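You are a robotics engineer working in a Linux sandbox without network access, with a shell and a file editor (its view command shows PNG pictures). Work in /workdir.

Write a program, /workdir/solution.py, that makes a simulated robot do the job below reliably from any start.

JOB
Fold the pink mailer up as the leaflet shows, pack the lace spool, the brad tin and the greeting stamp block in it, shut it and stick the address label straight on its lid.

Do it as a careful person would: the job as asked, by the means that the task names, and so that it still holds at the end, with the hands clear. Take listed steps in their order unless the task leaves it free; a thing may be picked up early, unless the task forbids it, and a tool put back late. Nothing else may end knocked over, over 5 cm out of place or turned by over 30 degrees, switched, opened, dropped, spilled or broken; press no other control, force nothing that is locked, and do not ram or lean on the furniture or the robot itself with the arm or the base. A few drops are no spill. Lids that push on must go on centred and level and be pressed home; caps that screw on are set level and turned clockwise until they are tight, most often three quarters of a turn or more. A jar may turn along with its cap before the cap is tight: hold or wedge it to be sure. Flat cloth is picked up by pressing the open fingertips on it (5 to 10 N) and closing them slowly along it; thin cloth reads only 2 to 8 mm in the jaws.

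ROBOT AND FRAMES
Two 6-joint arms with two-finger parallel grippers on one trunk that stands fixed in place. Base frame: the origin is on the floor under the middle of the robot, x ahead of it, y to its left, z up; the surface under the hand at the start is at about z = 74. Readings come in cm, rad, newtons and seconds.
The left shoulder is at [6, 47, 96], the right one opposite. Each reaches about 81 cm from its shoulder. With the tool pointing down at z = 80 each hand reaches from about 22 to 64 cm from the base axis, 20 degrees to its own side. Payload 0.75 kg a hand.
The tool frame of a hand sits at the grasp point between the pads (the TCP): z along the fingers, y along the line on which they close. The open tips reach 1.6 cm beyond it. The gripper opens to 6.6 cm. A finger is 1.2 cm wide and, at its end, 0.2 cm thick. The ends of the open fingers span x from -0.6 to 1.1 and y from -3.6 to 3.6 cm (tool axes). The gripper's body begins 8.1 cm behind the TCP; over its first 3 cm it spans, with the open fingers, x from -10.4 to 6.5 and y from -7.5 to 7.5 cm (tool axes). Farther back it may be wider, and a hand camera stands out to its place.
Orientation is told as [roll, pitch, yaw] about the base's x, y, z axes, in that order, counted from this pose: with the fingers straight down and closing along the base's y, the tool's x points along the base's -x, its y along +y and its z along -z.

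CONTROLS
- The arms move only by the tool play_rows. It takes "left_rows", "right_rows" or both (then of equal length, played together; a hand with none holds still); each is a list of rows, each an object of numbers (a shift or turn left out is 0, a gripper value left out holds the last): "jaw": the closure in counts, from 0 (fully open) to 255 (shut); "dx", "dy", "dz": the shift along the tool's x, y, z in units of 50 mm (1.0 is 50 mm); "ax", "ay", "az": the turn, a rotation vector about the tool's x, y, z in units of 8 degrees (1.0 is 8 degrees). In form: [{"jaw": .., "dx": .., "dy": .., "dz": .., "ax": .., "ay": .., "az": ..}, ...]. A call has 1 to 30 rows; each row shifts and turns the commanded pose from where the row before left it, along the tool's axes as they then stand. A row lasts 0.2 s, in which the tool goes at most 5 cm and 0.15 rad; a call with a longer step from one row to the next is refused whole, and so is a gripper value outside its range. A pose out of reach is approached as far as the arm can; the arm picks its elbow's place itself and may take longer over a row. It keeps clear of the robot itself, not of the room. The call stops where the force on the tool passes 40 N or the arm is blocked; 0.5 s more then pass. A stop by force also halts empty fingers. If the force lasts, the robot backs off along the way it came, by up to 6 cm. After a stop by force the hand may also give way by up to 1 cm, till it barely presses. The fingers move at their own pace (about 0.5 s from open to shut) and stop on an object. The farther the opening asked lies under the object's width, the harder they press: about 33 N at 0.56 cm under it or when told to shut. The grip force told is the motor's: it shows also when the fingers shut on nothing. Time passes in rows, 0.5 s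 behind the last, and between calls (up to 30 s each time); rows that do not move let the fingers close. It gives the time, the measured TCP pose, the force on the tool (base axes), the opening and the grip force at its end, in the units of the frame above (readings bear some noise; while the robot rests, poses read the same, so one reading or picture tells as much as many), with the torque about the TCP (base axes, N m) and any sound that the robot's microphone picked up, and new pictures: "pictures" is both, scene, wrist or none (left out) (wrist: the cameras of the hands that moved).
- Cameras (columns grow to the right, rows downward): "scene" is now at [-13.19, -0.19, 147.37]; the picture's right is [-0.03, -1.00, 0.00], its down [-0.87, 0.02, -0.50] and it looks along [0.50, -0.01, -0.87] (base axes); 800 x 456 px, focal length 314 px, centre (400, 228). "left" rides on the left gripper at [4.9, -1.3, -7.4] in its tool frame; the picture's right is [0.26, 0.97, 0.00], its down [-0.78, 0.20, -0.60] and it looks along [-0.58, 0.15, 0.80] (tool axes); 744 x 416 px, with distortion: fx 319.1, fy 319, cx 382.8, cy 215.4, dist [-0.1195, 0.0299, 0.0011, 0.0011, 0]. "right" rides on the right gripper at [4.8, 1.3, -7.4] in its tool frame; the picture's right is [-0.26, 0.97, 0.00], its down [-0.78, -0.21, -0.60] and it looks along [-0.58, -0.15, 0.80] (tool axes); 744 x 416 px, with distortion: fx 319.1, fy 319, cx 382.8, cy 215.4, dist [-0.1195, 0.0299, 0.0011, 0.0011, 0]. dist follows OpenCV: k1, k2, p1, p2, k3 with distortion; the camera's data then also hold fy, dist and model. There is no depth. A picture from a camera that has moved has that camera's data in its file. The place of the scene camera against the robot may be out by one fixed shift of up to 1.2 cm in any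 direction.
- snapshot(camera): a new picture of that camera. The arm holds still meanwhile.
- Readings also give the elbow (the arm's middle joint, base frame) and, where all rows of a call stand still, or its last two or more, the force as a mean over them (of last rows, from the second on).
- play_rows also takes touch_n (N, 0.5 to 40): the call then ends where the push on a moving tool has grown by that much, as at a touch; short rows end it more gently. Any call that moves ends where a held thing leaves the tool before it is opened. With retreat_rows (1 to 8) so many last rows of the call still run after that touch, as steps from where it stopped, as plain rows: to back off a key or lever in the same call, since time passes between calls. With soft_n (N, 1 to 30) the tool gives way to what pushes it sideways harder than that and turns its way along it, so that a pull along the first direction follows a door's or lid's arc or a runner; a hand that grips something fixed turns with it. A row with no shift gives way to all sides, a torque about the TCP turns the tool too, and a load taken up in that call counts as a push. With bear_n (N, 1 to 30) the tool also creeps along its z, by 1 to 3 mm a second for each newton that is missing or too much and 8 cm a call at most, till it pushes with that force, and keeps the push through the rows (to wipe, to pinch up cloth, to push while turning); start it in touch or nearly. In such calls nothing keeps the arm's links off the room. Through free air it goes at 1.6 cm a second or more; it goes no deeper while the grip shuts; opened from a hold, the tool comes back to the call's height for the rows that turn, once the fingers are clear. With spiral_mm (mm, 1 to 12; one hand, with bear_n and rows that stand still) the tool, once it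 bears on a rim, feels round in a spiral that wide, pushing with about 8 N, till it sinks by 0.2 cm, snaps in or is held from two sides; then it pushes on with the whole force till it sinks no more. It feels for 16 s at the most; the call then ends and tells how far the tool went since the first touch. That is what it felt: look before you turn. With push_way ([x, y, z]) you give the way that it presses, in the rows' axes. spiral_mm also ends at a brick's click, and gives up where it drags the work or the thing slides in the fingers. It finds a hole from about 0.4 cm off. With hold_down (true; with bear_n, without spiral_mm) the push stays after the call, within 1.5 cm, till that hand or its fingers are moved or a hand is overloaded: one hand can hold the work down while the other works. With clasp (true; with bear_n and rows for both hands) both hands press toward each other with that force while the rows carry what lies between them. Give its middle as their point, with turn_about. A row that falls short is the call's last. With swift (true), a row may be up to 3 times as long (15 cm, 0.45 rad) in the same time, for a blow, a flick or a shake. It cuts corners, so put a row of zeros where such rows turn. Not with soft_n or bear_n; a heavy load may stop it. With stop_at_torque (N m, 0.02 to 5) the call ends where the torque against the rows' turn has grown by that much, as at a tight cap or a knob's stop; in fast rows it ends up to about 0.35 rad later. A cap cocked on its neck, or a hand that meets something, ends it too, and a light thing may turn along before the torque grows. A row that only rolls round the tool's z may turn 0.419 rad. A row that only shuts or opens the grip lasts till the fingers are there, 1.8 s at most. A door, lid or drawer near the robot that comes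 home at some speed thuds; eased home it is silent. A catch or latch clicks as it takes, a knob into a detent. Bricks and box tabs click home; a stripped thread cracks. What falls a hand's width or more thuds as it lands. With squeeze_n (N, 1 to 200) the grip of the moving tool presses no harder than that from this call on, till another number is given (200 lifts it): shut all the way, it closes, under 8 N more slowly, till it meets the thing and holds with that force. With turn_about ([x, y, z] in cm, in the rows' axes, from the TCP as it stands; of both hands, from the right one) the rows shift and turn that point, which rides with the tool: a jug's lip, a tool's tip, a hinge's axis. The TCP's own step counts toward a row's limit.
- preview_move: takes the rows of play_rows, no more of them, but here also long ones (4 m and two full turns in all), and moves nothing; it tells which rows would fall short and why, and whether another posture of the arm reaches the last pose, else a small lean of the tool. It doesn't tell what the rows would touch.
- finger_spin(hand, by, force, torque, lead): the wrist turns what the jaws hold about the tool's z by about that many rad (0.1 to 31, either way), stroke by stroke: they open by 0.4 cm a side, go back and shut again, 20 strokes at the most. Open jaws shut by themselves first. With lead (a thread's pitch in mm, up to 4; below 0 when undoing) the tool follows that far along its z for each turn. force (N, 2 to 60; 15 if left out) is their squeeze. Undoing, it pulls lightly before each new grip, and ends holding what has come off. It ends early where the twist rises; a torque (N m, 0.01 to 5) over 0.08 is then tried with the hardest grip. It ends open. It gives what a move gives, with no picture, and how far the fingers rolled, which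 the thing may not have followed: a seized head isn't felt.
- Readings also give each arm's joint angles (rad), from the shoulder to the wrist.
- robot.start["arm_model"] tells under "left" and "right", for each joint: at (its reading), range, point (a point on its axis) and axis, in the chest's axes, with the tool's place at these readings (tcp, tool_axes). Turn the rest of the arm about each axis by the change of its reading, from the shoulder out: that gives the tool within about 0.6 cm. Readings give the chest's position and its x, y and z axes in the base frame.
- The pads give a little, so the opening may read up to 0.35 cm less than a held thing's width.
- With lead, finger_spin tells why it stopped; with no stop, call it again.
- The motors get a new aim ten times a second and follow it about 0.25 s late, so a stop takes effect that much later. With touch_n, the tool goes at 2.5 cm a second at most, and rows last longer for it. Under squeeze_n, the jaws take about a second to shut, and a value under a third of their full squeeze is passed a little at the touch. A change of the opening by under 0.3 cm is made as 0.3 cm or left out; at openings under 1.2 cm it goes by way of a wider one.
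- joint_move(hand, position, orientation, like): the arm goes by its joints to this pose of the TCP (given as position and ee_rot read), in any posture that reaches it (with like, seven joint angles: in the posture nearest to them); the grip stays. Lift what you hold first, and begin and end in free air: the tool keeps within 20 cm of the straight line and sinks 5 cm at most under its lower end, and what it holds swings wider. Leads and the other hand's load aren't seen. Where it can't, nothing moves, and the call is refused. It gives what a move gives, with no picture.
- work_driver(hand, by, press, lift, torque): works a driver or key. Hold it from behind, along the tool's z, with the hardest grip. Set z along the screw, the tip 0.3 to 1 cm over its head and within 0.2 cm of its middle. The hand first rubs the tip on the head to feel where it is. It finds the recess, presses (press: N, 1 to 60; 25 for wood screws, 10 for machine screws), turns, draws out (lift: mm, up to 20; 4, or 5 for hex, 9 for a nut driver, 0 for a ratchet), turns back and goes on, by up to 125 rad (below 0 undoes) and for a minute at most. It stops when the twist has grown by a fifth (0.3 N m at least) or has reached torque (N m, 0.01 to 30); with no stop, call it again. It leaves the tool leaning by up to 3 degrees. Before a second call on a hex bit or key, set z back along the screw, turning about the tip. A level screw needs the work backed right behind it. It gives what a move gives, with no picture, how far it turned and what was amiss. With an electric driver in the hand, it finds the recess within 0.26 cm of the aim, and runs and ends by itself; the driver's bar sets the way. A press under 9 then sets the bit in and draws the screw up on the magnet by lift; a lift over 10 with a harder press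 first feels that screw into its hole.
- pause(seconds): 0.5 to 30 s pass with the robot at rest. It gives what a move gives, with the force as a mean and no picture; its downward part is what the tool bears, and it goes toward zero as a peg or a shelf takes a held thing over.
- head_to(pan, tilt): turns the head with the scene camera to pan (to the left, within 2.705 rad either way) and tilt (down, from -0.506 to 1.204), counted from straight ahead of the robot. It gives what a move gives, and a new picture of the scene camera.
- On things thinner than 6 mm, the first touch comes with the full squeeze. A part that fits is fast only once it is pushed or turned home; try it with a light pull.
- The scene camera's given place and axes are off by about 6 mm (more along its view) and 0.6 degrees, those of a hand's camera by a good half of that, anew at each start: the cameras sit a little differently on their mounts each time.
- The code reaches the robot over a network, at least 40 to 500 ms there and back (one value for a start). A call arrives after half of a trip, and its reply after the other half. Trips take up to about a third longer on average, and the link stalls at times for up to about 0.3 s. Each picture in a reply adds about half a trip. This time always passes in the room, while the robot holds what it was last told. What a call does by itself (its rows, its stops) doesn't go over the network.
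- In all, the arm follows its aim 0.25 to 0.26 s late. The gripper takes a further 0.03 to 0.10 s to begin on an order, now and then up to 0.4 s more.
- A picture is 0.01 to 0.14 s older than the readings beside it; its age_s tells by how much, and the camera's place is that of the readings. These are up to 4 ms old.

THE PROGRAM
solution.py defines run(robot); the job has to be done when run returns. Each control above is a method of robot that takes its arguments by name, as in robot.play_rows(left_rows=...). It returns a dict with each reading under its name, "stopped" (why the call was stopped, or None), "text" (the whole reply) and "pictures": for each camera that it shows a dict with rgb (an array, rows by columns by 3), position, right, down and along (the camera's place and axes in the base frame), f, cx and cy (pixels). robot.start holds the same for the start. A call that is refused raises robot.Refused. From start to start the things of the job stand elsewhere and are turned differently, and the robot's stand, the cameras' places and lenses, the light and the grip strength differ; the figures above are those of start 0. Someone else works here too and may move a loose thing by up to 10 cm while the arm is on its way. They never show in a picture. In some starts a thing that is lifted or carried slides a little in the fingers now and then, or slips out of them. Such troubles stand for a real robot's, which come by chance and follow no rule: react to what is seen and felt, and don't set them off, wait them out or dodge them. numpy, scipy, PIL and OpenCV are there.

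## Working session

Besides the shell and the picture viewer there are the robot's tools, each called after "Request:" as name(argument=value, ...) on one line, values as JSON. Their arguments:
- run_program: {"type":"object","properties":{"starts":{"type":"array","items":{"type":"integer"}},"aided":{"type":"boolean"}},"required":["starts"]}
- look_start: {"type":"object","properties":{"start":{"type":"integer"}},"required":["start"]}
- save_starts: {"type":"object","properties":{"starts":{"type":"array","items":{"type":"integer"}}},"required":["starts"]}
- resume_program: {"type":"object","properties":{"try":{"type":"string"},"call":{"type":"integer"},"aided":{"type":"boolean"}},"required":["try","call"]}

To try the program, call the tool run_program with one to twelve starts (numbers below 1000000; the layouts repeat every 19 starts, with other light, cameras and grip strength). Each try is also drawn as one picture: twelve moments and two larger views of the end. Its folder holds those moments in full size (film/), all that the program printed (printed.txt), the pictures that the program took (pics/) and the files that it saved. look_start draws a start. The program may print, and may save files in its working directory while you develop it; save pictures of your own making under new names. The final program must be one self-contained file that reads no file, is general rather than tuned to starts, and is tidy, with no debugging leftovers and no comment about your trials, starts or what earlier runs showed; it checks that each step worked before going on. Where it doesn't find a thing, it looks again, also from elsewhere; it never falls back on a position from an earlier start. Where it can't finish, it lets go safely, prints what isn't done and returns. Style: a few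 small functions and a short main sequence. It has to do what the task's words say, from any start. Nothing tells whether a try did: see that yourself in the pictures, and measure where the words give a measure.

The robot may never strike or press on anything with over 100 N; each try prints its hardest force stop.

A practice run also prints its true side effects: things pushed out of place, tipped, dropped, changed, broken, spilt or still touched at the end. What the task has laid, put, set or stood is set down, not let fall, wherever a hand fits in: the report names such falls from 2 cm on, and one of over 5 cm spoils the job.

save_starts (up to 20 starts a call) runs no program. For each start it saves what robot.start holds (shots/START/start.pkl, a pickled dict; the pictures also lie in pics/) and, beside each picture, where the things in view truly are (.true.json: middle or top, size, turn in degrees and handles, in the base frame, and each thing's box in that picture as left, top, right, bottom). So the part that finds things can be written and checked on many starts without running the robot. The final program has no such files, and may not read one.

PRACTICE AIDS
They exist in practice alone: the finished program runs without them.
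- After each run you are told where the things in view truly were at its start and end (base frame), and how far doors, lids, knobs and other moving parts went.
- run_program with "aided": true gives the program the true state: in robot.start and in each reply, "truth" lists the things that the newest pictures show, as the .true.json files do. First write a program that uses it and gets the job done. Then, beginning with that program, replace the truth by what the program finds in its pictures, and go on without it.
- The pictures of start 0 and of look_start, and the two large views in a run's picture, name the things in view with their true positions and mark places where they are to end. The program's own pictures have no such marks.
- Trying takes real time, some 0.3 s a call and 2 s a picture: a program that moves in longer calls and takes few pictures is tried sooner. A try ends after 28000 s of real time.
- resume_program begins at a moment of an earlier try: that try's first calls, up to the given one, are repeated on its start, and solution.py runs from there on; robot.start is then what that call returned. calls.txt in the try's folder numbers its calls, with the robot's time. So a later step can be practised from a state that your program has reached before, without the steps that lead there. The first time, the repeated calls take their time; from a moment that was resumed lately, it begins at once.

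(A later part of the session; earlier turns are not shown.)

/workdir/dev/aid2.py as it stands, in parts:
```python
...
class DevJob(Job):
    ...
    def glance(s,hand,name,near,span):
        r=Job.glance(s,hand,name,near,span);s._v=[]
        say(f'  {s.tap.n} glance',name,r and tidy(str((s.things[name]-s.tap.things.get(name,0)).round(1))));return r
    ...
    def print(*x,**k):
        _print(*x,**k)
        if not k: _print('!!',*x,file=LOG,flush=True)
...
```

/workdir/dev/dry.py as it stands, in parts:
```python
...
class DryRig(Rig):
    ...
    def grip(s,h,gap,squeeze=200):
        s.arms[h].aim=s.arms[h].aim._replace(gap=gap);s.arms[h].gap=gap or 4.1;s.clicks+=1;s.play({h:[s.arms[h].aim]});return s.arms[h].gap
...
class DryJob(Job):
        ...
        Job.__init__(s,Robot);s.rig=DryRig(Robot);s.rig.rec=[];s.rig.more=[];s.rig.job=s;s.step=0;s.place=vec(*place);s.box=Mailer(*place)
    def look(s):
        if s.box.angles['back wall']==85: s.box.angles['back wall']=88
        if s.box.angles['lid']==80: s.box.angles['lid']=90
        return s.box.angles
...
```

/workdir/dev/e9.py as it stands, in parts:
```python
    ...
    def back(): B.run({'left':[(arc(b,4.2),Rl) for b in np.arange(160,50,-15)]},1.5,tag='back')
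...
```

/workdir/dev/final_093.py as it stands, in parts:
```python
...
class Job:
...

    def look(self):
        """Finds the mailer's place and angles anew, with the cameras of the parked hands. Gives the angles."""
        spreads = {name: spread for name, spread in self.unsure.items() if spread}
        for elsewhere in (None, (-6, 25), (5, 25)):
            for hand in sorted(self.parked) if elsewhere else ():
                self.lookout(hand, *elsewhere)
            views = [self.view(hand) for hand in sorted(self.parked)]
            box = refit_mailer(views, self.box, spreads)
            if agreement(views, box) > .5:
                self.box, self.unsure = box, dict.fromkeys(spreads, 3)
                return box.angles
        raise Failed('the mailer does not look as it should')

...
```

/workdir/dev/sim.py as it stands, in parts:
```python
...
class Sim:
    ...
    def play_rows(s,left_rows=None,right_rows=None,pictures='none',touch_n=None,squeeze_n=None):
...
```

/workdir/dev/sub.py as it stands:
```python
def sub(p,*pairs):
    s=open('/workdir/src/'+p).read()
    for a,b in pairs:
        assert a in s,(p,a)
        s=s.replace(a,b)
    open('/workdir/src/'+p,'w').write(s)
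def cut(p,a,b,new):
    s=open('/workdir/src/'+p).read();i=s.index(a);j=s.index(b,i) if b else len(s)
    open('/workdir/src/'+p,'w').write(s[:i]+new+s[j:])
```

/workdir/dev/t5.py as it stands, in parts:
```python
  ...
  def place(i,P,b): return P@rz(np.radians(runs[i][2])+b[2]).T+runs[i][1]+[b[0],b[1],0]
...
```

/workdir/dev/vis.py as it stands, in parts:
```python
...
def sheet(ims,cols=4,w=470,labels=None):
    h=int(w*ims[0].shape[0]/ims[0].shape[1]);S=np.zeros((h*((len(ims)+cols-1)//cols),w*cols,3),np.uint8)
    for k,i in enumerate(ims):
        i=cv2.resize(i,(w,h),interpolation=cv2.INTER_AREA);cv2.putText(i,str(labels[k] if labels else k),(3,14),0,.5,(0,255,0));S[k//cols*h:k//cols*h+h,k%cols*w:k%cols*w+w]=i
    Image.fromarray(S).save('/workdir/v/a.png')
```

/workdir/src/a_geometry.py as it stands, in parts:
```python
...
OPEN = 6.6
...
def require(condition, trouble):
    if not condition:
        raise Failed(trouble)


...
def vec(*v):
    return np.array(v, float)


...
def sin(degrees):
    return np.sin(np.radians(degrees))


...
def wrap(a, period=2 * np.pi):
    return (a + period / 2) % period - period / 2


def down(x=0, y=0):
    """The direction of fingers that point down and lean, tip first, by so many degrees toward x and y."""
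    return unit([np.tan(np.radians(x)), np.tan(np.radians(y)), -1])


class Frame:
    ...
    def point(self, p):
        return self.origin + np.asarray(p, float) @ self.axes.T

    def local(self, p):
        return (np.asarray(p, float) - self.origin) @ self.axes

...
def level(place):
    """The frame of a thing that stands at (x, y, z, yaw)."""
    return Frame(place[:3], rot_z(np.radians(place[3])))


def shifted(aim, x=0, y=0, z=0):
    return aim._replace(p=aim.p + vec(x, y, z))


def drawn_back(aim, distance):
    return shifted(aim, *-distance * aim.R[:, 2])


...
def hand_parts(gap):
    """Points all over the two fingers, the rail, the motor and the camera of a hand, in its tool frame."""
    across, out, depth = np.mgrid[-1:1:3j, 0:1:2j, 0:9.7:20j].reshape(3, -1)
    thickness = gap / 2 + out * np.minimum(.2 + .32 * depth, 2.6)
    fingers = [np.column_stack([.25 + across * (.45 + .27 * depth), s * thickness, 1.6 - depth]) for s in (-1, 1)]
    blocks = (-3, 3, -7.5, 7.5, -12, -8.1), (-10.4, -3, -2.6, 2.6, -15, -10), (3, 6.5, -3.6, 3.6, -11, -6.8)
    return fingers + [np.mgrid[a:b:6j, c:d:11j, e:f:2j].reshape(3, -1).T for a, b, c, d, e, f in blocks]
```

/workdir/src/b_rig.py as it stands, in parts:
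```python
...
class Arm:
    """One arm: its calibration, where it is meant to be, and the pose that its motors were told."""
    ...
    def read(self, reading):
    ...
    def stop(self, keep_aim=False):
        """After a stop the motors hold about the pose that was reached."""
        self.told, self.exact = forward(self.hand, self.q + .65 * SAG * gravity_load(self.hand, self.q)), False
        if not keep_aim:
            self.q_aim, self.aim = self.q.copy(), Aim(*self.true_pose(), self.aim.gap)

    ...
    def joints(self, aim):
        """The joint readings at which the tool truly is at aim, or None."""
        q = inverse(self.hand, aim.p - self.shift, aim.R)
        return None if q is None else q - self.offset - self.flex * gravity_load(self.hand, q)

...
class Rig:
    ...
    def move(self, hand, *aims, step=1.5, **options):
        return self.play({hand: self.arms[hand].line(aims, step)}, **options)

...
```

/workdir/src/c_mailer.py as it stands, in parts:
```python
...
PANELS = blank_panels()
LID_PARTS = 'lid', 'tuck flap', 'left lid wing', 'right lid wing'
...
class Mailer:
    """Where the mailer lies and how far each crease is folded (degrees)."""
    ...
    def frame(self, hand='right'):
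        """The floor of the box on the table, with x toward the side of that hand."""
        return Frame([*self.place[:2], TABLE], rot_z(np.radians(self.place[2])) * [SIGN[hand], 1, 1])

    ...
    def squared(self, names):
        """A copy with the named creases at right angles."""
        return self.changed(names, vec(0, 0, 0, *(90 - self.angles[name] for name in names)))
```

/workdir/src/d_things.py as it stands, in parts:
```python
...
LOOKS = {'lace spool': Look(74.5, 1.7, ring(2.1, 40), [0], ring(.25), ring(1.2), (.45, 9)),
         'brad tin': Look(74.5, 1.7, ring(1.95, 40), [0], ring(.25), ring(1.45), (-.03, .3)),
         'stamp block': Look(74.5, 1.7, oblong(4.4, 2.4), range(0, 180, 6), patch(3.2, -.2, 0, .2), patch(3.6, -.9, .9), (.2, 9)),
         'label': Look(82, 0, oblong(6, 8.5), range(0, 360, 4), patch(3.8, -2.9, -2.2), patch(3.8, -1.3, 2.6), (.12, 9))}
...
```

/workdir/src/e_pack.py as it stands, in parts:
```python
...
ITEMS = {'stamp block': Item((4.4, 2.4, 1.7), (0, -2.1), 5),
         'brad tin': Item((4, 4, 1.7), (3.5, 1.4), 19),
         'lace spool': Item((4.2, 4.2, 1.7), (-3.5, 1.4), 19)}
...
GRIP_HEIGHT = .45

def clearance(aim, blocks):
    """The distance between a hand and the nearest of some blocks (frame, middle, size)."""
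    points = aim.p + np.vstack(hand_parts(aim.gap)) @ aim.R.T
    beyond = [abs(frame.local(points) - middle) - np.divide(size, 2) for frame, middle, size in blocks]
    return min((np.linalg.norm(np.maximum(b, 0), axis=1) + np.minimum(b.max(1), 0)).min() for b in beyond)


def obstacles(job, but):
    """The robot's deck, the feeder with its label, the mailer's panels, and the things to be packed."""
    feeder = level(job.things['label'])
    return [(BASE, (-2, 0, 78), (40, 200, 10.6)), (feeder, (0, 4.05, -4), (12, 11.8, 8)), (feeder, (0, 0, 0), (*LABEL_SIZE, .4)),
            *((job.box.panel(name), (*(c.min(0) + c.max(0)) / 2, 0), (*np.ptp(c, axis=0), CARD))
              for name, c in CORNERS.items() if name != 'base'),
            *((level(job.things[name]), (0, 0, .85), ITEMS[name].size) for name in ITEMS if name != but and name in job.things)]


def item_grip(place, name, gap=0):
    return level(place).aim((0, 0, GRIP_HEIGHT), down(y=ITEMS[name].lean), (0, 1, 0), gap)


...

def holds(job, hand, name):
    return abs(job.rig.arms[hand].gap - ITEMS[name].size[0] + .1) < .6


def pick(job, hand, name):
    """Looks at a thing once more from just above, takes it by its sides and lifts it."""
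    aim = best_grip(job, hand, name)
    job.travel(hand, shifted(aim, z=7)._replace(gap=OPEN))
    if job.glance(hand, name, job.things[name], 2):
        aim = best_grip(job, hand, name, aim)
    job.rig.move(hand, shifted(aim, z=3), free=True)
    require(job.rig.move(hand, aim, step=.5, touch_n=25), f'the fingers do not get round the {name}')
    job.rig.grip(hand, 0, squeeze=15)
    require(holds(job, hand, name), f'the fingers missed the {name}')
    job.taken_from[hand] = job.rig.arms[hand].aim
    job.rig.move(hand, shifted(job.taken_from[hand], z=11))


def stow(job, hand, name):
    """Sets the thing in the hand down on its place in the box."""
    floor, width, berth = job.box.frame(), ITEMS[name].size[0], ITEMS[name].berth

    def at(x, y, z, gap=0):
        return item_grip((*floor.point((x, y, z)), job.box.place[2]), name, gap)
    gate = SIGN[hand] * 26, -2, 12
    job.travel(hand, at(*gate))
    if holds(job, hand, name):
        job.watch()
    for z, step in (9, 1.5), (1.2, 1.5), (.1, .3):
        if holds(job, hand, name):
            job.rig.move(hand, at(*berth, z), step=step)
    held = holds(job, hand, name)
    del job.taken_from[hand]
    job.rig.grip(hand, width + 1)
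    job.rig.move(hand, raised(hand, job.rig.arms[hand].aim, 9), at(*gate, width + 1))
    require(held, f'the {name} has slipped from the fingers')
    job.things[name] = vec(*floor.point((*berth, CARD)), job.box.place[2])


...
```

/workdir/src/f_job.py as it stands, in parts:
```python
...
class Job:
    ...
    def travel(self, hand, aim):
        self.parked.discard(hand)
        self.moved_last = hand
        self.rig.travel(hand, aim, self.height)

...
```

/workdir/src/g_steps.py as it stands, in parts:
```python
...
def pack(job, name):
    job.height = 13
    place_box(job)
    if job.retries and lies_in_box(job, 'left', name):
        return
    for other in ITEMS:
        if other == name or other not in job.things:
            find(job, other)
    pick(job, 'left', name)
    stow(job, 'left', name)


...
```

View /workdir/v/a.png

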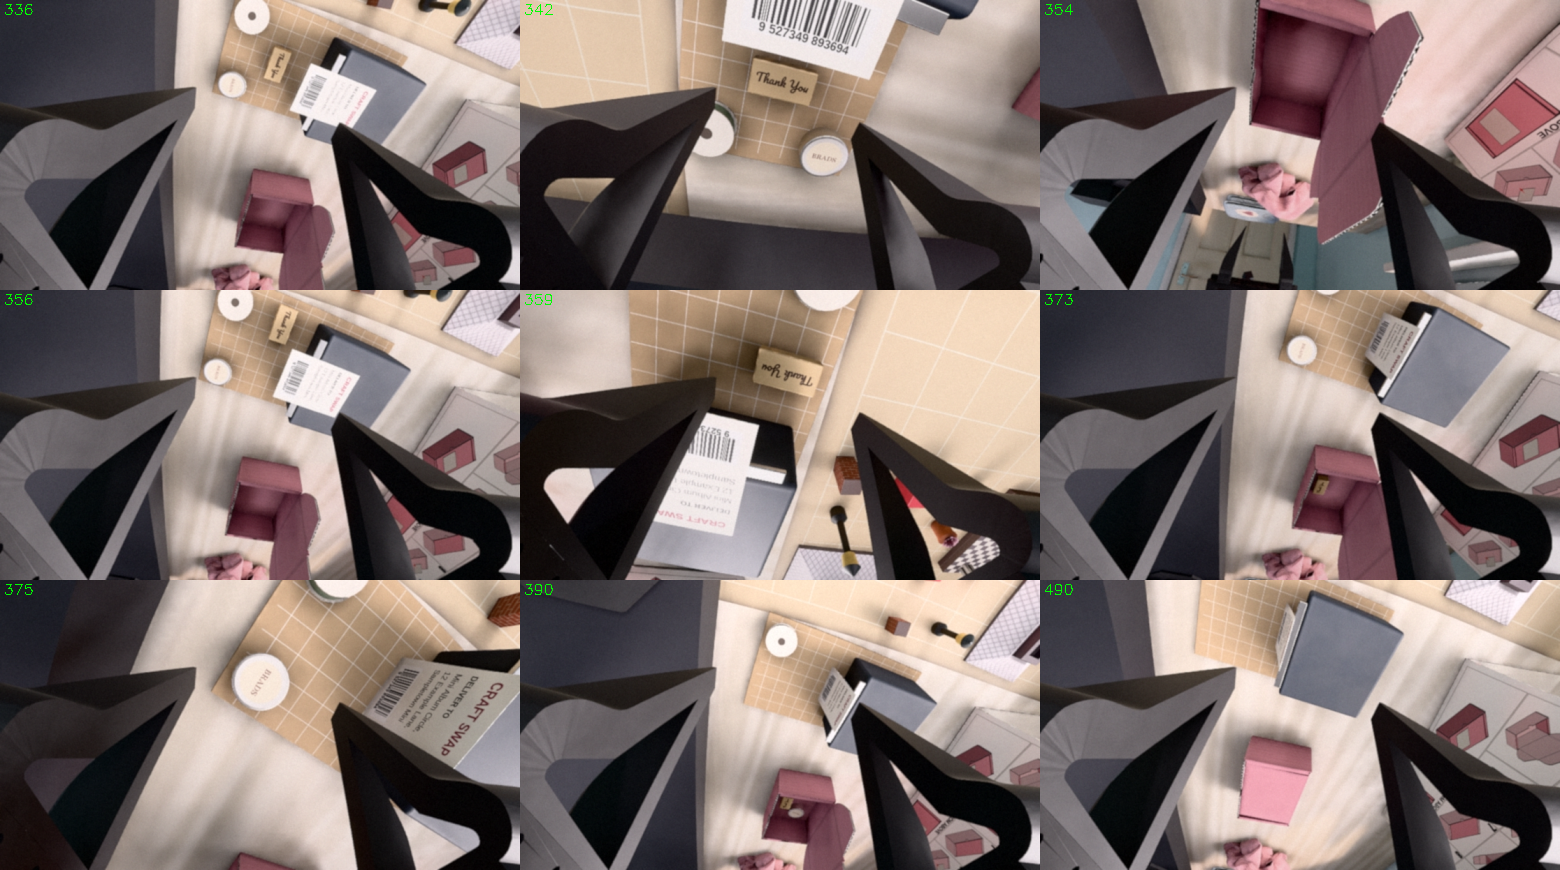

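```bash
cd /workdir && grep -n "def hand_parts" -A22 src/*.py | cut -d- -f3- | cut -c1-150; grep -n "def raised" -A8 src/*.py | cut -d- -f3-; cat > solution.py <<'E'
import numpy as np
from scipy.spatial.transform import Rotation
def show(r,tag):
    t={x['name']:x for x in r.get('truth',[])}
    print(tag,np.round(r['left_position'],1),np.round(r['left_ee_rot'],2),r['left_gripper_width'],[(n[:7],np.round(t[n]['centre'],1).tolist(),t[n].get('yaw'),t[n].get('tilt')) for n in ('address label','greeting stamp block') if n in t])
def run(robot):
    r=robot.play_rows(left_rows=[{}],pictures='both');show(r,'at')
    r=robot.play_rows(left_rows=[{'jaw':255}],squeeze_n=15,pictures='both');show(r,'shut')
    R=Rotation.from_euler('xyz',r['left_ee_rot']).as_matrix()@np.diag([-1,1,-1])
    d=R.T@[0,0,1.5]/5
    for k in range(7):
        r=robot.play_rows(left_rows=[dict(dx=d[0],dy=d[1],dz=d[2])],pictures='both');show(r,k)
E
```

```text
src/a_geometry.py:219:def hand_parts(gap):
    """Points all over the two fingers, the rail, the motor and the camera of a hand, in its tool frame."""
    across, out, depth = np.mgrid[-1:1:3j, 0:1:2j, 0:9.7:20j].reshape(3, -1)
    thickness = gap / 2 + out * np.minimum(.2 + .32 * depth, 2.6)
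    fingers = [np.column_stack([.25 + across * (.45 + .27 * depth), s * thickness, 1.6 - depth]) for s in (-1, 1)]
    blocks = (-3, 3, -7.5, 7.5, -12, -8.1), (-10.4, -3, -2.6, 2.6, -15, -10), (3, 6.5, -3.6, 3.6, -11, -6.8)
    return fingers + [np.mgrid[a:b:6j, c:d:11j, e:f:2j].reshape(3, -1).T for a, b, c, d, e, f in blocks]
src/a_geometry.py:139:def raised(hand, aim, height):
    """The aim with the fingertips at least so far over the table, righted and drawn in as far as the arm needs."""
    along, away = aim.R[:, 2], unit((aim.p - shoulder(hand)) * [1, 1, 0])
    righting = turn(np.cross(along, away) * max(0, -along @ away - .45))
    aim = shifted(aim._replace(R=righting @ aim.R), z=max(0, TABLE + height + 1.6 - aim.p[2]))
    return shifted(aim, *-overstretch(hand, aim))


def viewpoint(frame, lean, camera, distance):
```

Request:
resume_program(try="096_start82", call=316, aided=true)

```text
start 82: the program ran to its end; ended at 785 s after 9 calls; force stops 1, the hardest at 50 N; side effects: swap stamp is still touched; picture: runs/097_start82/film.png
truly, at the start (base frame, cm): pink mailer middle [27.6, -1.4, 74.1], turned -75.0 degrees; lace spool middle [26.2, 35.4, 75.3], turned 85.0 degrees; pink mailer inside top [28.0, -1.3, 74.3], turned -75.0 degrees; brad tin middle [25.5, 26.0, 75.3], turned -95.0 degrees; greeting stamp block middle [30.8, 30.3, 75.3], turned -95.0 degrees; address label middle [37.7, 29.8, 82.0], turned -95.0 degrees; pink mailer left outer wall middle [24.4, 10.7, 74.1], turned to -0.0 degrees (shut 90.0, open 0.0); pink mailer left back ear middle [33.1, 11.9, 74.1], turned to 0.0 degrees (shut 90.0, open 0.0); pink mailer back wall middle [36.1, 0.9, 74.1], turned to -0.0 degrees (shut 90.0, open 0.0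); pink mailer left wall top middle [23.5, 14.1, 74.1], turned to 0.0 degrees (shut 90.0, open 0.0); pink mailer front wall middle [19.1, -3.6, 74.1], turned to 0.0 degrees (shut 90.0, open 0.0); pink mailer left inner wall middle [22.7, 17.4, 74.1], turned to 0.0 degrees (shut 90.0, open 0.0); pink mailer left lid wing middle [41.8, 13.2, 74.1], turned to 0.0 degrees (shut 90.0, open 0.0); pink mailer lid middle [44.5, 3.0, 74.1], turned to -0.0 degrees (shut 90.0, open 0.0); pink mailer right back ear middle [38.9, -10.3, 74.1], turned to 0.0 degrees (shut 90.0, open 0.0); pink mailer right outer wall middle [30.7, -13.5, 74.1], turned to -0.0 degrees (shut 90.0, open 0.0)
truly, at the end (base frame, cm): pink mailer middle [38.0, 0.4, 74.1], turned -89.0 degrees; lace spool middle [26.2, 35.4, 75.3], turned 85.0 degrees; pink mailer inside top [38.4, 0.4, 74.3], turned -89.0 degrees; brad tin middle [25.5, 26.0, 75.3], turned -95.0 degrees; greeting stamp block middle [31.7, 34.2, 85.1], turned -96.0 degrees; address label middle [35.0, 30.4, 78.6], turned -94.0 degrees; brown project board middle [35.6, 29.9, 74.2], turned -95.0 degrees; label feeder middle [41.7, 29.4, 78.2], turned -95.0 degrees; pink mailer right lid wing middle [43.9, -10.1, 86.0], turned to 0.0 degrees (shut 90.0, open 0.0); pink mailer right wall top middle [38.1, -8.6, 80.5], turned to 87.6 degrees (shut 90.0, open 0.0); little street lamp middle [47.0, 43.0, 77.8], turned 90.0 degrees; little shop counter middle [41.0, 49.5, 75.7], turned -85.0 degrees; pink mailer right outer wall middle [38.1, -9.0, 77.3], turned to 89.6 degrees (shut 90.0, open 0.0); pink mailer right inner wall middle [38.1, -8.2, 77.4], turned to 91.8 degrees (shut 90.0, open 0.0); pink mailer tuck flap middle [43.9,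 0.5, 94.2], turned to -0.0 degrees (shut 90.0, open 0.0); pink mailer lid middle [43.8, 0.5, 85.9], turned to -0.0 degrees (shut 90.0, open 0.0)
truly, parts that move: pink mailer left outer wall turns from 90 (shut) to 0 (open) degrees: -0 at the start, -0 to 90.4 on the way, 89.6 at the end; pink mailer left back ear turns from 90 (shut) to 0 (open) degrees: 0 at the start, 0 to 155 on the way, 89.5 at the end; pink mailer back wall turns from 90 (shut) to 0 (open) degrees: -0 at the start, -0 to 89.3 on the way, 89.3 at the end; pink mailer left wall top turns from 90 (shut) to 0 (open) degrees: 0 at the start, 0 to 98.6 on the way, 87.1 at the end; pink mailer front wall turns from 90 (shut) to 0 (open) degrees: 0 at the start, 0 to 154.1 on the way, 89.5 at the end; pink mailer left inner wall turns from 90 (shut) to 0 (open) degrees: 0 at the start, 0 to 109.8 on the way, 92.3 at the end; pink mailer left lid wing turns from 90 (shut) to 0 (open) degrees: 0 at the start, 0 to 0.1 on the way, 0.1 at the end; pink mailer lid turns from 90 (shut) to 0 (open) degrees: -0 at the start, -0 to -0 on the way, -0 at the end
at [33.2 34.5 76.2] [ 0.06  0.1  -0.23] 6.59 [('address', [34.8, 30.1, 78.6], -94.0, 77), ('greetin', [32.5, 34.3, 75.3], -94.0, 0)]
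shut [33.1 34.6 76.2] [ 0.06  0.1  -0.22] 4.33 [('address', [35.0, 30.4, 78.6], -94.0, 77), ('greetin', [32.5, 34.4, 75.3], -94.0, 0)]
0 [32.8 34.6 77. ] [ 0.06  0.11 -0.22] 4.33 [('address', [35.0, 30.4, 78.6], -94.0, 77), ('greetin', [32.2, 34.5, 76.2], -95.0, 1)]
1 [32.6 34.7 78.4] [ 0.06  0.12 -0.22] 4.33 [('address', [35.0, 30.4, 78.6], -94.0, 77), ('greetin', [32.0, 34.5, 77.6], -95.0, 1)]
2 [32.5 34.8 79.9] [ 0.06  0.12 -0.22] 4.33 [('address', [35.0, 30.4, 78.6], -94.0, 77), ('greetin', [31.8, 34.5, 79.1], -95.0, 2)]
3 [32.5 34.8 81.4] [ 0.06  0.12 -0.22] 4.33 [('address', [35.0, 30.4, 78.6], -94.0, 77), ('greetin', [31.8, 34.4, 80.6], -95.0, 2)]
4 [32.5 34.8 82.9] [ 0.06  0.12 -0.22] 4.33 [('address', [35.0, 30.4, 78.6], -94.0, 77), ('greetin', [31.8, 34.3, 82.1], -95.0, 2)]
5 [32.5 34.8 84.4] [ 0.06  0.12 -0.22] 4.33 [('address', [35.0, 30.4, 78.6], -94.0, 77), ('greetin', [31.8, 34.3, 83.6], -96.0, 2)]
6 [32.5 34.8 85.9] [ 0.06  0.12 -0.22] 4.33 [('address', [35.0, 30.4, 78.6], -94.0, 77), ('greetin', [31.7, 34.2, 85.1], -96.0, 2)]
```

```bash
cd /workdir && cp dev/final_095.py solution.py
```

```text
(no output)
```

```bash
cd /workdir && python3 - <<'E'
exec(open('dev/sub.py').read())
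cut('e_pack.py','def clearance(aim','def obstacles','''def clearance(points, blocks):
    """The distance between some points and the nearest of some blocks (frame, middle, size)."""
    beyond = [abs(frame.local(points) - middle) - np.divide(size, 2) for frame, middle, size in blocks]
    return min((np.linalg.norm(np.maximum(b, 0), axis=1) + np.minimum(b.max(1), 0)).min() for b in beyond)


''')
cut('e_pack.py','def item_grip','def holds','''def item_grip(place, lean, gap=0):
    return level(place).aim((0, 0, GRIP_HEIGHT), down(y=lean), (0, 1, 0), gap)


def way_out(aim):
    """The way from a grip: straight up at first, then slanting as the hand leans, then up again."""
    over = shifted(aim, z=3)
    return aim, over, drawn_back(over, 4.5), shifted(drawn_back(over, 4.5), z=4)


def room(job, name, aim):
    """The least distance from other things that the hand keeps on its way to a grip, and what it takes on the way back."""
    size, way = ITEMS[name].size, [stop.p for stop in way_out(aim)]
    hand = np.vstack([*hand_parts(aim.gap), *hand_parts(size[0])[:2]]) @ aim.R.T
    thing = level(job.things[name]).point(np.mgrid[-.4:.4:3j, -.4:.4:3j, 0:1:2j].reshape(3, -1).T * size) - aim.p
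    stops = np.vstack([np.linspace(a, b, 4, endpoint=False) for a, b in zip(way, way[1:])])
    return clearance((stops[:, None] + np.vstack([hand, thing])).reshape(-1, 3), obstacles(job, name))


def best_grip(job, hand, name):
    """The spin and lean for taking a thing: as it is to be set down if that leaves the hand room, else leaning more."""
    (*place, yaw), arm = job.things[name], job.rig.arms[hand]
    (width, depth, _), _, usual = ITEMS[name]
    choices = []
    for lean in usual + vec(0, 15, -15, 30, -30):
        for spin in range(0, 360, 20 if depth == width else 180) if abs(lean) < 36 else ():
            aim = item_grip((*place, yaw + spin), lean, width + 2)
            if all(arm.joints(stop) is not None for stop in way_out(aim)[::3]):
                choices.append((min(room(job, name, aim), 1.3) - .1 * abs(arm.joints(aim)[5]), yaw + spin, lean))
        if choices and max(choices)[0] > .7:
            break
    require(choices, f'the {name} is out of reach')
    return max(choices)[1:]


''')
E
grep -n "class Frame" -A22 src/a_geometry.py | head -40; grep -n "def level" -A4 src/a_geometry.py; grep -n "def down" -A4 src/a_geometry.py; grep -n "def travel" -A28 src/b_rig.py; grep -n "def joints" -A14 src/b_rig.py src/a_geometry.py | cut -d- -f3-; sed -n 1,25p /tmp/d2.py
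```

```text
75:class Frame:
76-    """An origin and three axes, possibly mirrored, in which places for a hand are told."""
77-
78-    def __init__(self, origin, axes):
79-        self.origin, self.axes = np.asarray(origin, float), axes
80-
81-    def point(self, p):
82-        return self.origin + np.asarray(p, float) @ self.axes.T
83-
84-    def local(self, p):
85-        return (np.asarray(p, float) - self.origin) @ self.axes
86-
87-    def aim(self, tip, along, camera, gap, finger=None):
88-        """The tool pose with the fingers along a direction and the hand camera on a given side.
89-
90-        The tip of the finger on the side `finger`, else the point between both tips, comes to `tip`."""
91-        z = unit(self.axes @ along)
92-        y = unit(np.cross(z, self.axes @ camera))
93-        R = np.column_stack([np.cross(y, z), y, z])
94-        which = 0 if finger is None else np.sign(y @ self.axes @ finger)
95-        return Aim(self.point(tip) - R @ vec(.25, which * gap / 2, 1.6), R, gap)
96-
97-
101:def level(place):
102-    """The frame of a thing that stands at (x, y, z, yaw)."""
103-    return Frame(place[:3], rot_z(np.radians(place[3])))
104-
105-
70:def down(x=0, y=0):
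71-    """The direction of fingers that point down and lean, tip first, by so many degrees toward x and y."""
72-    return unit([np.tan(np.radians(x)), np.tan(np.radians(y)), -1])
73-
74-
165:    def travel(self, hand, aim, height):
166-        """Goes up till the fingers are height cm over the table, across, and down to aim."""
167-        arm = self.arms[hand]
168-        up, over = raised(hand, arm.aim, height), raised(hand, aim, height)
169-        if not arm.exact:
170-            self.move(hand, up, step=3)
171-            self.restate(hand)
172-        path = arm.line([up], 3) + arm.arc(up, over) + [over] + arm.line([aim], 2, start=over)
173-        if not self.play({hand: path}, free=True):
174-            raise Failed(f'the {hand} arm was stopped on its way')
src/b_rig.py:52:    def joints(self, aim):
        """The joint readings at which the tool truly is at aim, or None."""
        q = inverse(self.hand, aim.p - self.shift, aim.R)
        return None if q is None else q - self.offset - self.flex * gravity_load(self.hand, q)

    def row(self, aim, slack):
        """The row that takes the tool on to aim, with the joints' sag and (unless slack) friction allowed for."""
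        q = self.joints(aim)
        if not slack:
            self.way = np.clip(self.way + (q - self.q_aim) / np.radians(.1), -1, 1)
        p, R = forward(self.hand, q + self.way * FRICTION + SAG * gravity_load(self.hand, q) + self.bias)
        shift, spin = self.told[1].T @ (p - self.told[0]), rotvec(self.told[1].T @ R)
        spin *= min(1, .148 / max(np.linalg.norm(spin), 1e-9))
        shift *= min(1, 4.9 / max(np.linalg.norm(shift), 1e-9))
        self.told = self.told[0] + self.told[1] @ shift, self.told[1] @ turn(spin)
exec(open('dev/dry.py').read())
a=int(sys.argv[1])
for n in map(int,sys.argv[2:] or range(19)):
    print(n,show(report(whole(n),a)),flush=True)
```

```bash
cd /workdir && python3 - <<'E'
exec(open('dev/sub.py').read())
cut('e_pack.py','def pick(','def stow(','''def pick(job, hand, name):
    """Looks at a thing once more from just above, takes it by its sides and lifts it. Gives the lean of the grip."""
    (width, depth, _), (spin, lean), known = ITEMS[name].size, best_grip(job, hand, name), job.things[name]
    job.travel(hand, way_out(item_grip((*known[:3], spin), lean, OPEN))[2])
    if job.glance(hand, name, known, 2) and width != depth:
        spin += wrap(job.things[name][3] - known[3], 180)
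    aim, over, *_ = way_out(item_grip((*job.things[name][:3], spin), lean, width + 2))
    job.rig.move(hand, over, free=True)
    require(job.rig.move(hand, aim, step=.5, touch_n=25), f'the fingers do not get round the {name}')
    job.rig.grip(hand, 0, squeeze=15)
    require(holds(job, hand, name), f'the fingers missed the {name}')
    job.taken_from[hand] = job.rig.arms[hand].aim
    job.rig.move(hand, *way_out(job.taken_from[hand])[1:])
    return lean


''')
sub('e_pack.py',('''def stow(job, hand, name):
    """Sets the thing in the hand down on its place in the box."""
    floor, width, berth = job.box.frame(), ITEMS[name].size[0], ITEMS[name].berth

    def at(x, y, z, gap=0):
        return item_grip((*floor.point((x, y, z)), job.box.place[2]), name, gap)
''','''def stow(job, hand, name, lean):
    """Sets the thing in the hand down on its place in the box, edge first if it was taken with an unusual lean."""
    floor, ((width, depth, _), berth, usual) = job.box.frame(), ITEMS[name]
    dip = depth / 2 * abs(sin(lean - usual))

    def at(x, y, z, gap=0):
        return item_grip((*floor.point((x, y, z + dip)), job.box.place[2]), usual, gap)
'''))
sub('g_steps.py',('''    pick(job, 'left', name)
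    stow(job, 'left', name)
''','''    lean = pick(job, 'left', name)
    stow(job, 'left', name, lean)
'''))
E
grep -n "def wrap" -A3 src/a_geometry.py; grep -n "^def sin" -A2 src/a_geometry.py; grep -n "clearance\|item_grip" src/*.py | grep -v e_pack; grep -n "^LOOKS" -A8 src/d_things.py | cut -c1-170
cat > /tmp/g1.py <<'E'
exec(open('dev/vis.py').read())
class J: pass
def mk(label,block,tin,spool):
    j=J();j.rig=J();a=Arm.__new__(Arm);a.hand='left';a.shift=np.zeros(3);a.offset=np.zeros(6);a.flex=np.zeros(6);j.rig.arms={'left':a}
    j.box=Mailer(38,0,-90).squared([n for n in PANELS if n!='base' and n not in LID_PARTS])
    j.things={'label':vec(*label[:2],LOOKS['label'].bottom,label[2])}
    for n,p in zip(ITEMS,(block,tin,spool)): j.things[n]=vec(*p[:2],LOOKS[n].bottom,p[2])
    return j
def tell(j,n):
    t=time.time();s,l=best_grip(j,'left',n);return f"{n[:5]} spin {wrap(s-j.things['label'][3],360):4.0f} lean {l:3.0f} room {room(j,n,item_grip((*j.things[n][:3],s),l,ITEMS[n].size[0]+2)):.1f} ({time.time()-t:.1f}s)"
if __name__=='__main__':
  for L in [((37.7,29.8,-95),(30.8,30.3,-95),(25.5,26,0),(26.2,35.4,0)),((37.7,29.8,-95),(32.5,34.3,-94),(25.5,26,0),(26.2,35.4,0)),
   ((50.9,30.4,-93),(44,30.7,-93),(38.8,26.3,0),(39.3,35.7,0)),((38.8,29.8,84),(45.7,29.2,84),(51.1,33.4,0),(50.2,24,0)),((41,34.8,-87),(34.2,34.5,-87),(29.5,29.5,0),(29,38.9,0)),
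   ((46.5,29.9,-93),(42.5,30,-93),(34.5,25.7,0),(34.9,35.1,0)),((46.5,29.9,-93),(41.5,27,-60),(34.5,25.7,0),(41,33,0))]:
    j=mk(*L);out=[]
    for n in ITEMS:
        out.append(tell(j,n));del j.things[n]
    print(L[0],L[1],' | '.join(out))
E
python3 /tmp/g1.py
```

```text
66:def wrap(a, period=2 * np.pi):
67-    return (a + period / 2) % period - period / 2
68-
69-
40:def sin(degrees):
41-    return np.sin(np.radians(degrees))
42-
18:LOOKS = {'lace spool': Look(74.5, 1.7, ring(2.1, 40), [0], ring(.25), ring(1.2), (.45, 9)),
19-         'brad tin': Look(74.5, 1.7, ring(1.95, 40), [0], ring(.25), ring(1.45), (-.03, .3)),
20-         'stamp block': Look(74.5, 1.7, oblong(4.4, 2.4), range(0, 180, 6), patch(3.2, -.2, 0, .2), patch(3.6, -.9, .9), (.2, 9)),
21-         'label': Look(82, 0, oblong(6, 8.5), range(0, 360, 4), patch(3.8, -2.9, -2.2), patch(3.8, -1.3, 2.6), (.12, 9))}
22-
23-
24-def spot(view, name, ground, span, least=.68):
25-    """Looks for the top of a thing within span cm of the origin of a frame that it lies in. Gives (x, y, yaw) there, or None."""
26-    look, half = LOOKS[name], span + 6.5
(37.7, 29.8, -95) (30.8, 30.3, -95) stamp spin -180 lean -10 room 1.5 (0.2s) | brad  spin  115 lean  19 room 1.7 (0.4s) | lace  spin -105 lean  19 room 2.2 (0.4s)
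(37.7, 29.8, -95) (32.5, 34.3, -94) stamp spin -179 lean -25 room 1.4 (0.2s) | brad  spin  115 lean  19 room 1.7 (0.4s) | lace  spin -105 lean  19 room 2.2 (0.4s)
(50.9, 30.4, -93) (44, 30.7, -93) stamp spin    0 lean  20 room 1.1 (0.1s) | brad  spin   93 lean  19 room 2.1 (0.4s) | lace  spin -107 lean  19 room 2.3 (0.4s)
(38.8, 29.8, 84) (45.7, 29.2, 84) stamp spin    0 lean   5 room 0.9 (0.1s) | brad  spin   -4 lean  19 room 3.1 (0.4s) | lace  spin  -24 lean  19 room 4.8 (0.4s)
(41, 34.8, -87) (34.2, 34.5, -87) stamp spin    0 lean  20 room 1.2 (0.1s) | brad  spin  107 lean  19 room 2.3 (0.4s) | lace  spin -113 lean  19 room 1.8 (0.4s)
(46.5, 29.9, -93) (42.5, 30, -93) stamp spin    0 lean  35 room 0.7 (0.2s) | brad  spin   93 lean  19 room 2.6 (0.4s) | lace  spin   73 lean  19 room 2.3 (0.4s)
(46.5, 29.9, -93) (41.5, 27, -60) stamp spin   33 lean  35 room 0.7 (0.2s) | brad  spin   93 lean  19 room 2.6 (0.4s) | lace  spin   -7 lean  34 room 1.2 (0.8s)
```

```bash
cd /workdir && cat src/[a-h]_*.py > solution.py && python3 -c "import solution" && cp solution.py dev/final_098.py && awk 'length>140' solution.py | wc -l; timeout 500 python3 /tmp/d2.py 11 0 6 11 18 2>&1 | tail -8 | cut -c1-300
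```

```text
0
Traceback (most recent call last):
  File "/tmp/d2.py", line 4, in <module>
    print(n,show(report(whole(n),a)),flush=True)
                        ~~~~~^^^
  File "<string>", line 78, in whole
  File "<string>", line 1433, in fold_front_wall
  File "<string>", line 1424, in check
TypeError: DryJob.look() takes 1 positional argument but 2 were given
```

Request:
run_program(starts=[82,67])

```text
start 82: the program ran to its end; ended at 1149 s after 458 calls; force stops 0; side effects: none; picture: runs/098_start82/film.png
truly, at the start (base frame, cm): pink mailer middle [27.6, -1.4, 74.1], turned -75.0 degrees; lace spool middle [26.2, 35.4, 75.3], turned 85.0 degrees; pink mailer inside top [28.0, -1.3, 74.3], turned -75.0 degrees; brad tin middle [25.5, 26.0, 75.3], turned -95.0 degrees; greeting stamp block middle [30.8, 30.3, 75.3], turned -95.0 degrees; address label middle [37.7, 29.8, 82.0], turned -95.0 degrees; pink mailer left outer wall middle [24.4, 10.7, 74.1], turned to -0.0 degrees (shut 90.0, open 0.0); pink mailer left back ear middle [33.1, 11.9, 74.1], turned to 0.0 degrees (shut 90.0, open 0.0); pink mailer back wall middle [36.1, 0.9, 74.1], turned to -0.0 degrees (shut 90.0, open 0.0); pink mailer left wall top middle [23.5, 14.1, 74.1], turned to 0.0 degrees (shut 90.0, open 0.0); pink mailer front wall middle [19.1, -3.6, 74.1], turned to 0.0 degrees (shut 90.0, open 0.0); pink mailer left inner wall middle [22.7, 17.4, 74.1], turned to 0.0 degrees (shut 90.0, open 0.0); pink mailer left lid wing middle [41.8, 13.2, 74.1], turned to 0.0 degrees (shut 90.0, open 0.0); pink mailer lid middle [44.5, 3.0, 74.1], turned to -0.0 degrees (shut 90.0, open 0.0); pink mailer right back ear middle [38.9, -10.3, 74.1],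 turned to 0.0 degrees (shut 90.0, open 0.0); pink mailer right outer wall middle [30.7, -13.5, 74.1], turned to -0.0 degrees (shut 90.0, open 0.0)
truly, at the end (base frame, cm): address label middle [38.8, -1.0, 80.4], turned -89.0 degrees; label feeder middle [41.7, 29.5, 78.2], turned -95.0 degrees; pink mailer left wall top middle [38.8, 10.0, 80.5], turned to 82.0 degrees (shut 90.0, open 0.0); pink mailer right wall top middle [39.0, -8.1, 80.5], turned to 88.4 degrees (shut 90.0, open 0.0); brown project board middle [35.6, 29.9, 74.2], turned -95.0 degrees; pink mailer left outer wall middle [38.8, 10.3, 77.3], turned to 89.6 degrees (shut 90.0, open 0.0); pink mailer right outer wall middle [39.0, -8.4, 77.3], turned to 89.6 degrees (shut 90.0, open 0.0); pink mailer left inner wall middle [38.8, 9.6, 77.4], turned to 97.3 degrees (shut 90.0, open 0.0); pink mailer left lid wing middle [38.9, 8.6, 78.0], turned to 103.0 degrees (shut 90.0, open 0.0); pink mailer right inner wall middle [39.0, -7.7, 77.4], turned to 91.0 degrees (shut 90.0, open 0.0); pink mailer right lid wing middle [39.1, -6.7, 77.9], turned to 102.9 degrees (shut 90.0, open 0.0); pink t-shirt middle [40.8, -40.4, 77.3], its own corners (two of the hem, then the upper outer ends) [[38.4, -43.3, 74.1], [39.4, -37.4, 74.1], [37.8, -31.5, 74.1], [45.4, -45.0, 74.1]], the middle of its top edge [42.2, -37.7, 80.0], 19% lying open; brick chimney middle [40.5, 41.5, 75.7], turned -82.0 degrees; pink mailer lid middle [38.9, 0.9, 80.2], turned to 91.5 degrees (shut 90.0, open 0.0); little street lamp middle [47.0, 43.0, 77.8], turned 90.0 degrees; pink mailer front wall middle [33.2, 0.9, 77.3], turned to 89.3 degrees (shut 90.0, open 0.0)
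truly, parts that move: pink mailer left outer wall turns from 90 (shut) to 0 (open) degrees: -0 at the start, -0 to 90.4 on the way, 89.6 at the end; pink mailer left back ear turns from 90 (shut) to 0 (open) degrees: 0 at the start, 0 to 154.3 on the way, 89.5 at the end; pink mailer back wall turns from 90 (shut) to 0 (open) degrees: -0 at the start, -0 to 91.2 on the way, 90.9 at the end; pink mailer left wall top turns from 90 (shut) to 0 (open) degrees: 0 at the start, 0 to 98.2 on the way, 82 at the end; pink mailer front wall turns from 90 (shut) to 0 (open) degrees: 0 at the start, 0 to 155.8 on the way, 89.3 at the end; pink mailer left inner wall turns from 90 (shut) to 0 (open) degrees: 0 at the start, 0 to 109.3 on the way, 97.3 at the end; pink mailer left lid wing turns from 90 (shut) to 0 (open) degrees: 0 at the start, 0 to 172 on the way, 103 at the end; pink mailer lid turns from 90 (shut) to 0 (open) degrees: -0 at the start, -1.3 to 91.5 on the way, 91.5 at the end
The mailer is folded, packed, shut and labelled.

start 67: the program ran to its end; ended at 1084 s after 463 calls; force stops 1, the hardest at 54 N; side effects: none; picture: runs/098_start67/film.png
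truly, at the start (base frame, cm): pink mailer middle [29.2, 0.9, 74.1], turned -130.0 degrees; lace spool middle [34.9, 35.1, 75.3], turned 87.0 degrees; pink mailer inside top [29.6, 0.7, 74.3], turned -130.0 degrees; brad tin middle [34.5, 25.7, 75.3], turned -93.0 degrees; greeting stamp block middle [39.7, 30.2, 75.3], turned -93.0 degrees; address label middle [46.5, 29.9, 82.0], turned -93.0 degrees; pink mailer front wall middle [22.5, 6.5, 74.1], turned to 0.0 degrees (shut 90.0, open 0.0); pink mailer left outer wall middle [37.2, 10.6, 74.1], turned to -0.0 degrees (shut 90.0, open 0.0); pink mailer back wall middle [36.0, -4.7, 74.1], turned to -0.0 degrees (shut 90.0, open 0.0); pink mailer left front ear middle [29.9, 15.3, 74.1], turned to -0.0 degrees (shut 90.0, open 0.0); pink mailer left wall top middle [39.4, 13.3, 74.1], turned to 0.0 degrees (shut 90.0, open 0.0); pink mailer right outer wall middle [21.3, -8.7, 74.1], turned to -0.0 degrees (shut 90.0, open 0.0); pink mailer left back ear middle [43.2, 4.3, 74.1], turned to 0.0 degrees (shut 90.0, open 0.0); pink mailer right back ear middle [28.6, -13.5, 74.1], turned to 0.0 degrees (shut 90.0, open 0.0); pink mailer left inner wall middle [41.6, 15.9, 74.1], turned to 0.0 degrees (shut 90.0, open 0.0); pink mailer right wall top middle [19.1, -11.4, 74.1], turned to 0.0 degrees (shut 90.0, open 0.0)
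truly, at the end (base frame, cm): address label middle [39.5, -2.4, 80.4], turned -90.0 degrees; pink mailer right wall top middle [39.1, -9.7, 80.5], turned to 81.7 degrees (shut 90.0, open 0.0); pink mailer left wall top middle [39.5, 8.3, 80.5], turned to 86.3 degrees (shut 90.0, open 0.0); pink mailer right outer wall middle [39.1, -10.1, 77.3], turned to 89.6 degrees (shut 90.0, open 0.0); pink mailer right inner wall middle [39.1, -9.3, 77.5], turned to 97.6 degrees (shut 90.0, open 0.0); pink mailer right lid wing middle [39.2, -8.4, 78.0], turned to 103.0 degrees (shut 90.0, open 0.0); label feeder middle [50.6, 29.7, 78.2], turned -93.0 degrees; pink mailer left outer wall middle [39.5, 8.6, 77.3], turned to 89.6 degrees (shut 90.0, open 0.0); pink mailer left inner wall middle [39.5, 7.9, 77.4], turned to 93.0 degrees (shut 90.0, open 0.0); brown project board middle [44.5, 30.0, 74.2], turned -93.0 degrees; pink mailer left lid wing middle [39.6, 7.0, 78.0], turned to 103.0 degrees (shut 90.0, open 0.0); pink mailer lid middle [39.3, -0.7, 80.2], turned to 91.5 degrees (shut 90.0, open 0.0); pink t-shirt middle [45.8, -40.4, 77.3], its own corners (two of the hem, then the upper outer ends) [[43.4, -43.3, 74.1], [44.4, -37.4, 74.1], [42.8, -31.5, 74.1], [50.4, -45.0, 74.1]], the middle of its top edge [47.2, -37.7, 80.0], 19% lying open; brick chimney middle [45.5, 41.5, 75.7], turned -82.0 degrees; pink mailer front wall middle [33.6, -0.6, 77.3], turned to 89.4 degrees (shut 90.0, open 0.0); pink mailer back wall middle [44.9, -0.8, 77.3], turned to 90.9 degrees (shut 90.0, open 0.0)
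truly, parts that move: pink mailer front wall turns from 90 (shut) to 0 (open) degrees: 0 at the start, 0 to 154.4 on the way, 89.4 at the end; pink mailer left outer wall turns from 90 (shut) to 0 (open) degrees: -0 at the start, -0 to 90.4 on the way, 89.6 at the end; pink mailer back wall turns from 90 (shut) to 0 (open) degrees: -0 at the start, -0 to 91.2 on the way, 90.9 at the end; pink mailer left front ear turns from 90 (shut) to 0 (open) degrees: -0 at the start, -56.8 to 150.9 on the way, 89.5 at the end; pink mailer left wall top turns from 90 (shut) to 0 (open) degrees: 0 at the start, 0 to 98 on the way, 86.3 at the end; pink mailer right outer wall turns from 90 (shut) to 0 (open) degrees: -0 at the start, -0 to 90.4 on the way, 89.6 at the end; pink mailer left back ear turns from 90 (shut) to 0 (open) degrees: 0 at the start, 0 to 152.7 on the way, 89.5 at the end; pink mailer right back ear turns from 90 (shut) to 0 (open) degrees: 0 at the start, -0.1 to 154.2 on the way, 89.5 at the end
The mailer is folded, packed, shut and labelled.
```

```bash
cd /workdir && sed -i 's/def look(s):/def look(s,*a):/;s/def look(self):/def look(self,*a):/' dev/dry.py; cat > /tmp/e10.py <<'E'
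exec(open('dev/vis.py').read())
import json
ims=[];lab=[]
for run in sys.argv[1:]:
    fs=sorted(glob.glob(f'runs/{run}/pics/*_left.json'))
    P=[(f,json.load(open(f))) for f in fs]
    near=[f for f,j in P if int(f.split('/')[-1][:3])>300 and j['position'][1]>20 and j['position'][2]<95 and j['along'][2]<-.5]
    n0=int(near[0].split('/')[-1][:3])
    before=[f for f,j in P if int(f.split('/')[-1][:3])<n0][-1]
    after=[f for f,j in P if int(f.split('/')[-1][:3])>n0 and j['position'][1]>20 and j['position'][2]>95 and j['along'][2]<-.5]
    pick=[before,near[0],after[1] if len(after)>1 else after[0]]
    for f in pick: ims.append(np.array(Image.open(f[:-4]+'png').convert('RGB')));lab.append(run+' '+f.split('/')[-1][:3])
sheet(ims,cols=3,w=480,labels=lab)
E
python3 /tmp/e10.py 098_start82 098_start67; ls runs/098_start82/film; timeout 400 python3 /tmp/d2.py 11 0 6 11 18 2>&1 | tail -5 | cut -c1-300
```

```text
00_0s.png
01_38s.png
02_68s.png
03_125s.png
04_179s.png
05_279s.png
06_355s.png
07_496s.png
08_684s.png
09_894s.png
10_996s.png
11_1149s.png
0 11l lookout* tf=1.0; 14l hold_front* lfe=1.0,low=1.0,lwt=0.6,liw=0.6; 15r pinch_wing* rlw=0.9; 16r hold_front* tf=-0.0,rlw=-0.1,rfe=1.0,row=1.0,rwt=0.6,riw=0.6; 16l pinch_wing* llw=0.9; 17r lower_lid* tf=0.9
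6 11l lookout* tf=1.0; 12l pick feeder=1.2; 12l grip feeder=1.2; 14l hold_front* lfe=1.0,low=1.0,lwt=0.6,liw=0.6; 15r pinch_wing* rlw=0.9; 16r hold_front* tf=-0.0,rlw=-0.1,rfe=1.0,row=1.0,rwt=0.6,riw=0.6; 16l pinch_wing* llw=0.9; 17r lower_lid* tf=0.9
11 11l lookout* tf=1.0; 14l hold_front* lfe=1.0,low=1.0,lwt=0.6,liw=0.6; 15r pinch_wing* rlw=0.9; 16r hold_front* tf=-0.0,rlw=-0.1,rfe=1.0,row=1.0,rwt=0.6,riw=0.6; 16l pinch_wing* llw=0.9; 17r lower_lid* tf=0.9
18 11l lookout* tf=1.0; 13l pick reach=1.1; 14l hold_front* lfe=1.0,low=1.0,lwt=0.6,liw=0.6; 15r pinch_wing* rlw=0.9; 16r hold_front* tf=-0.0,rlw=-0.1,rfe=1.0,row=1.0,rwt=0.6,riw=0.6; 16l pinch_wing* llw=0.9; 17r lower_lid* tf=0.9; 18l take_label* j4=1.1
```

View /workdir/v/a.png

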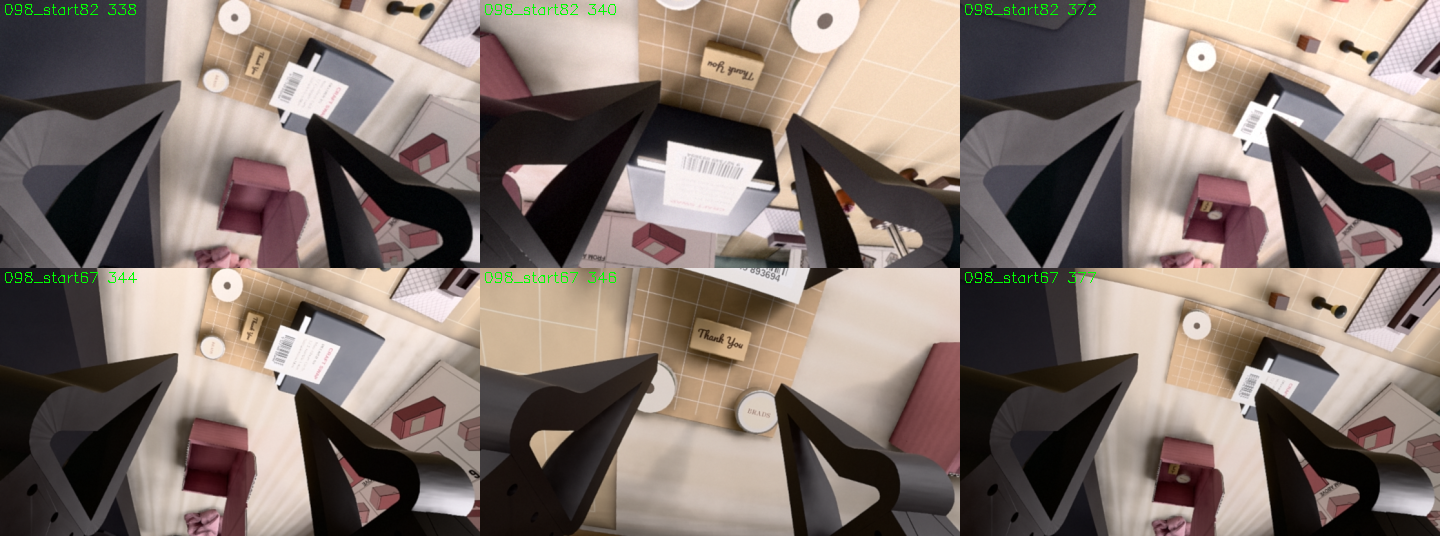

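```bash
cd /workdir && grep -n -i "stamp" runs/084_start25/printed.txt | head -3 | cut -c1-160; grep -n "^def steps" -A8 dev/aid2.py; grep -n "^==\|step 1[01]\|^--" runs/084_start25/printed.txt | sed -n 10,13p | cut -c1-120
```

```text
93:def steps(job,a=0,b=99):
94-    global print
95-    def print(*x,**k):
96-        _print(*x,**k)
97-        if not k: _print('!!',*x,file=LOG,flush=True)
98-    for k,step in list(enumerate(STEPS))[a:b]:
99-        job.tap.keep();say(f'== {k} {step[0]} from call {job.tap.n}')
100-        if not carry_out(job,*step): print('NOT DONE',step[0]);return
101-    say(f'== end at call {job.tap.n}')
```

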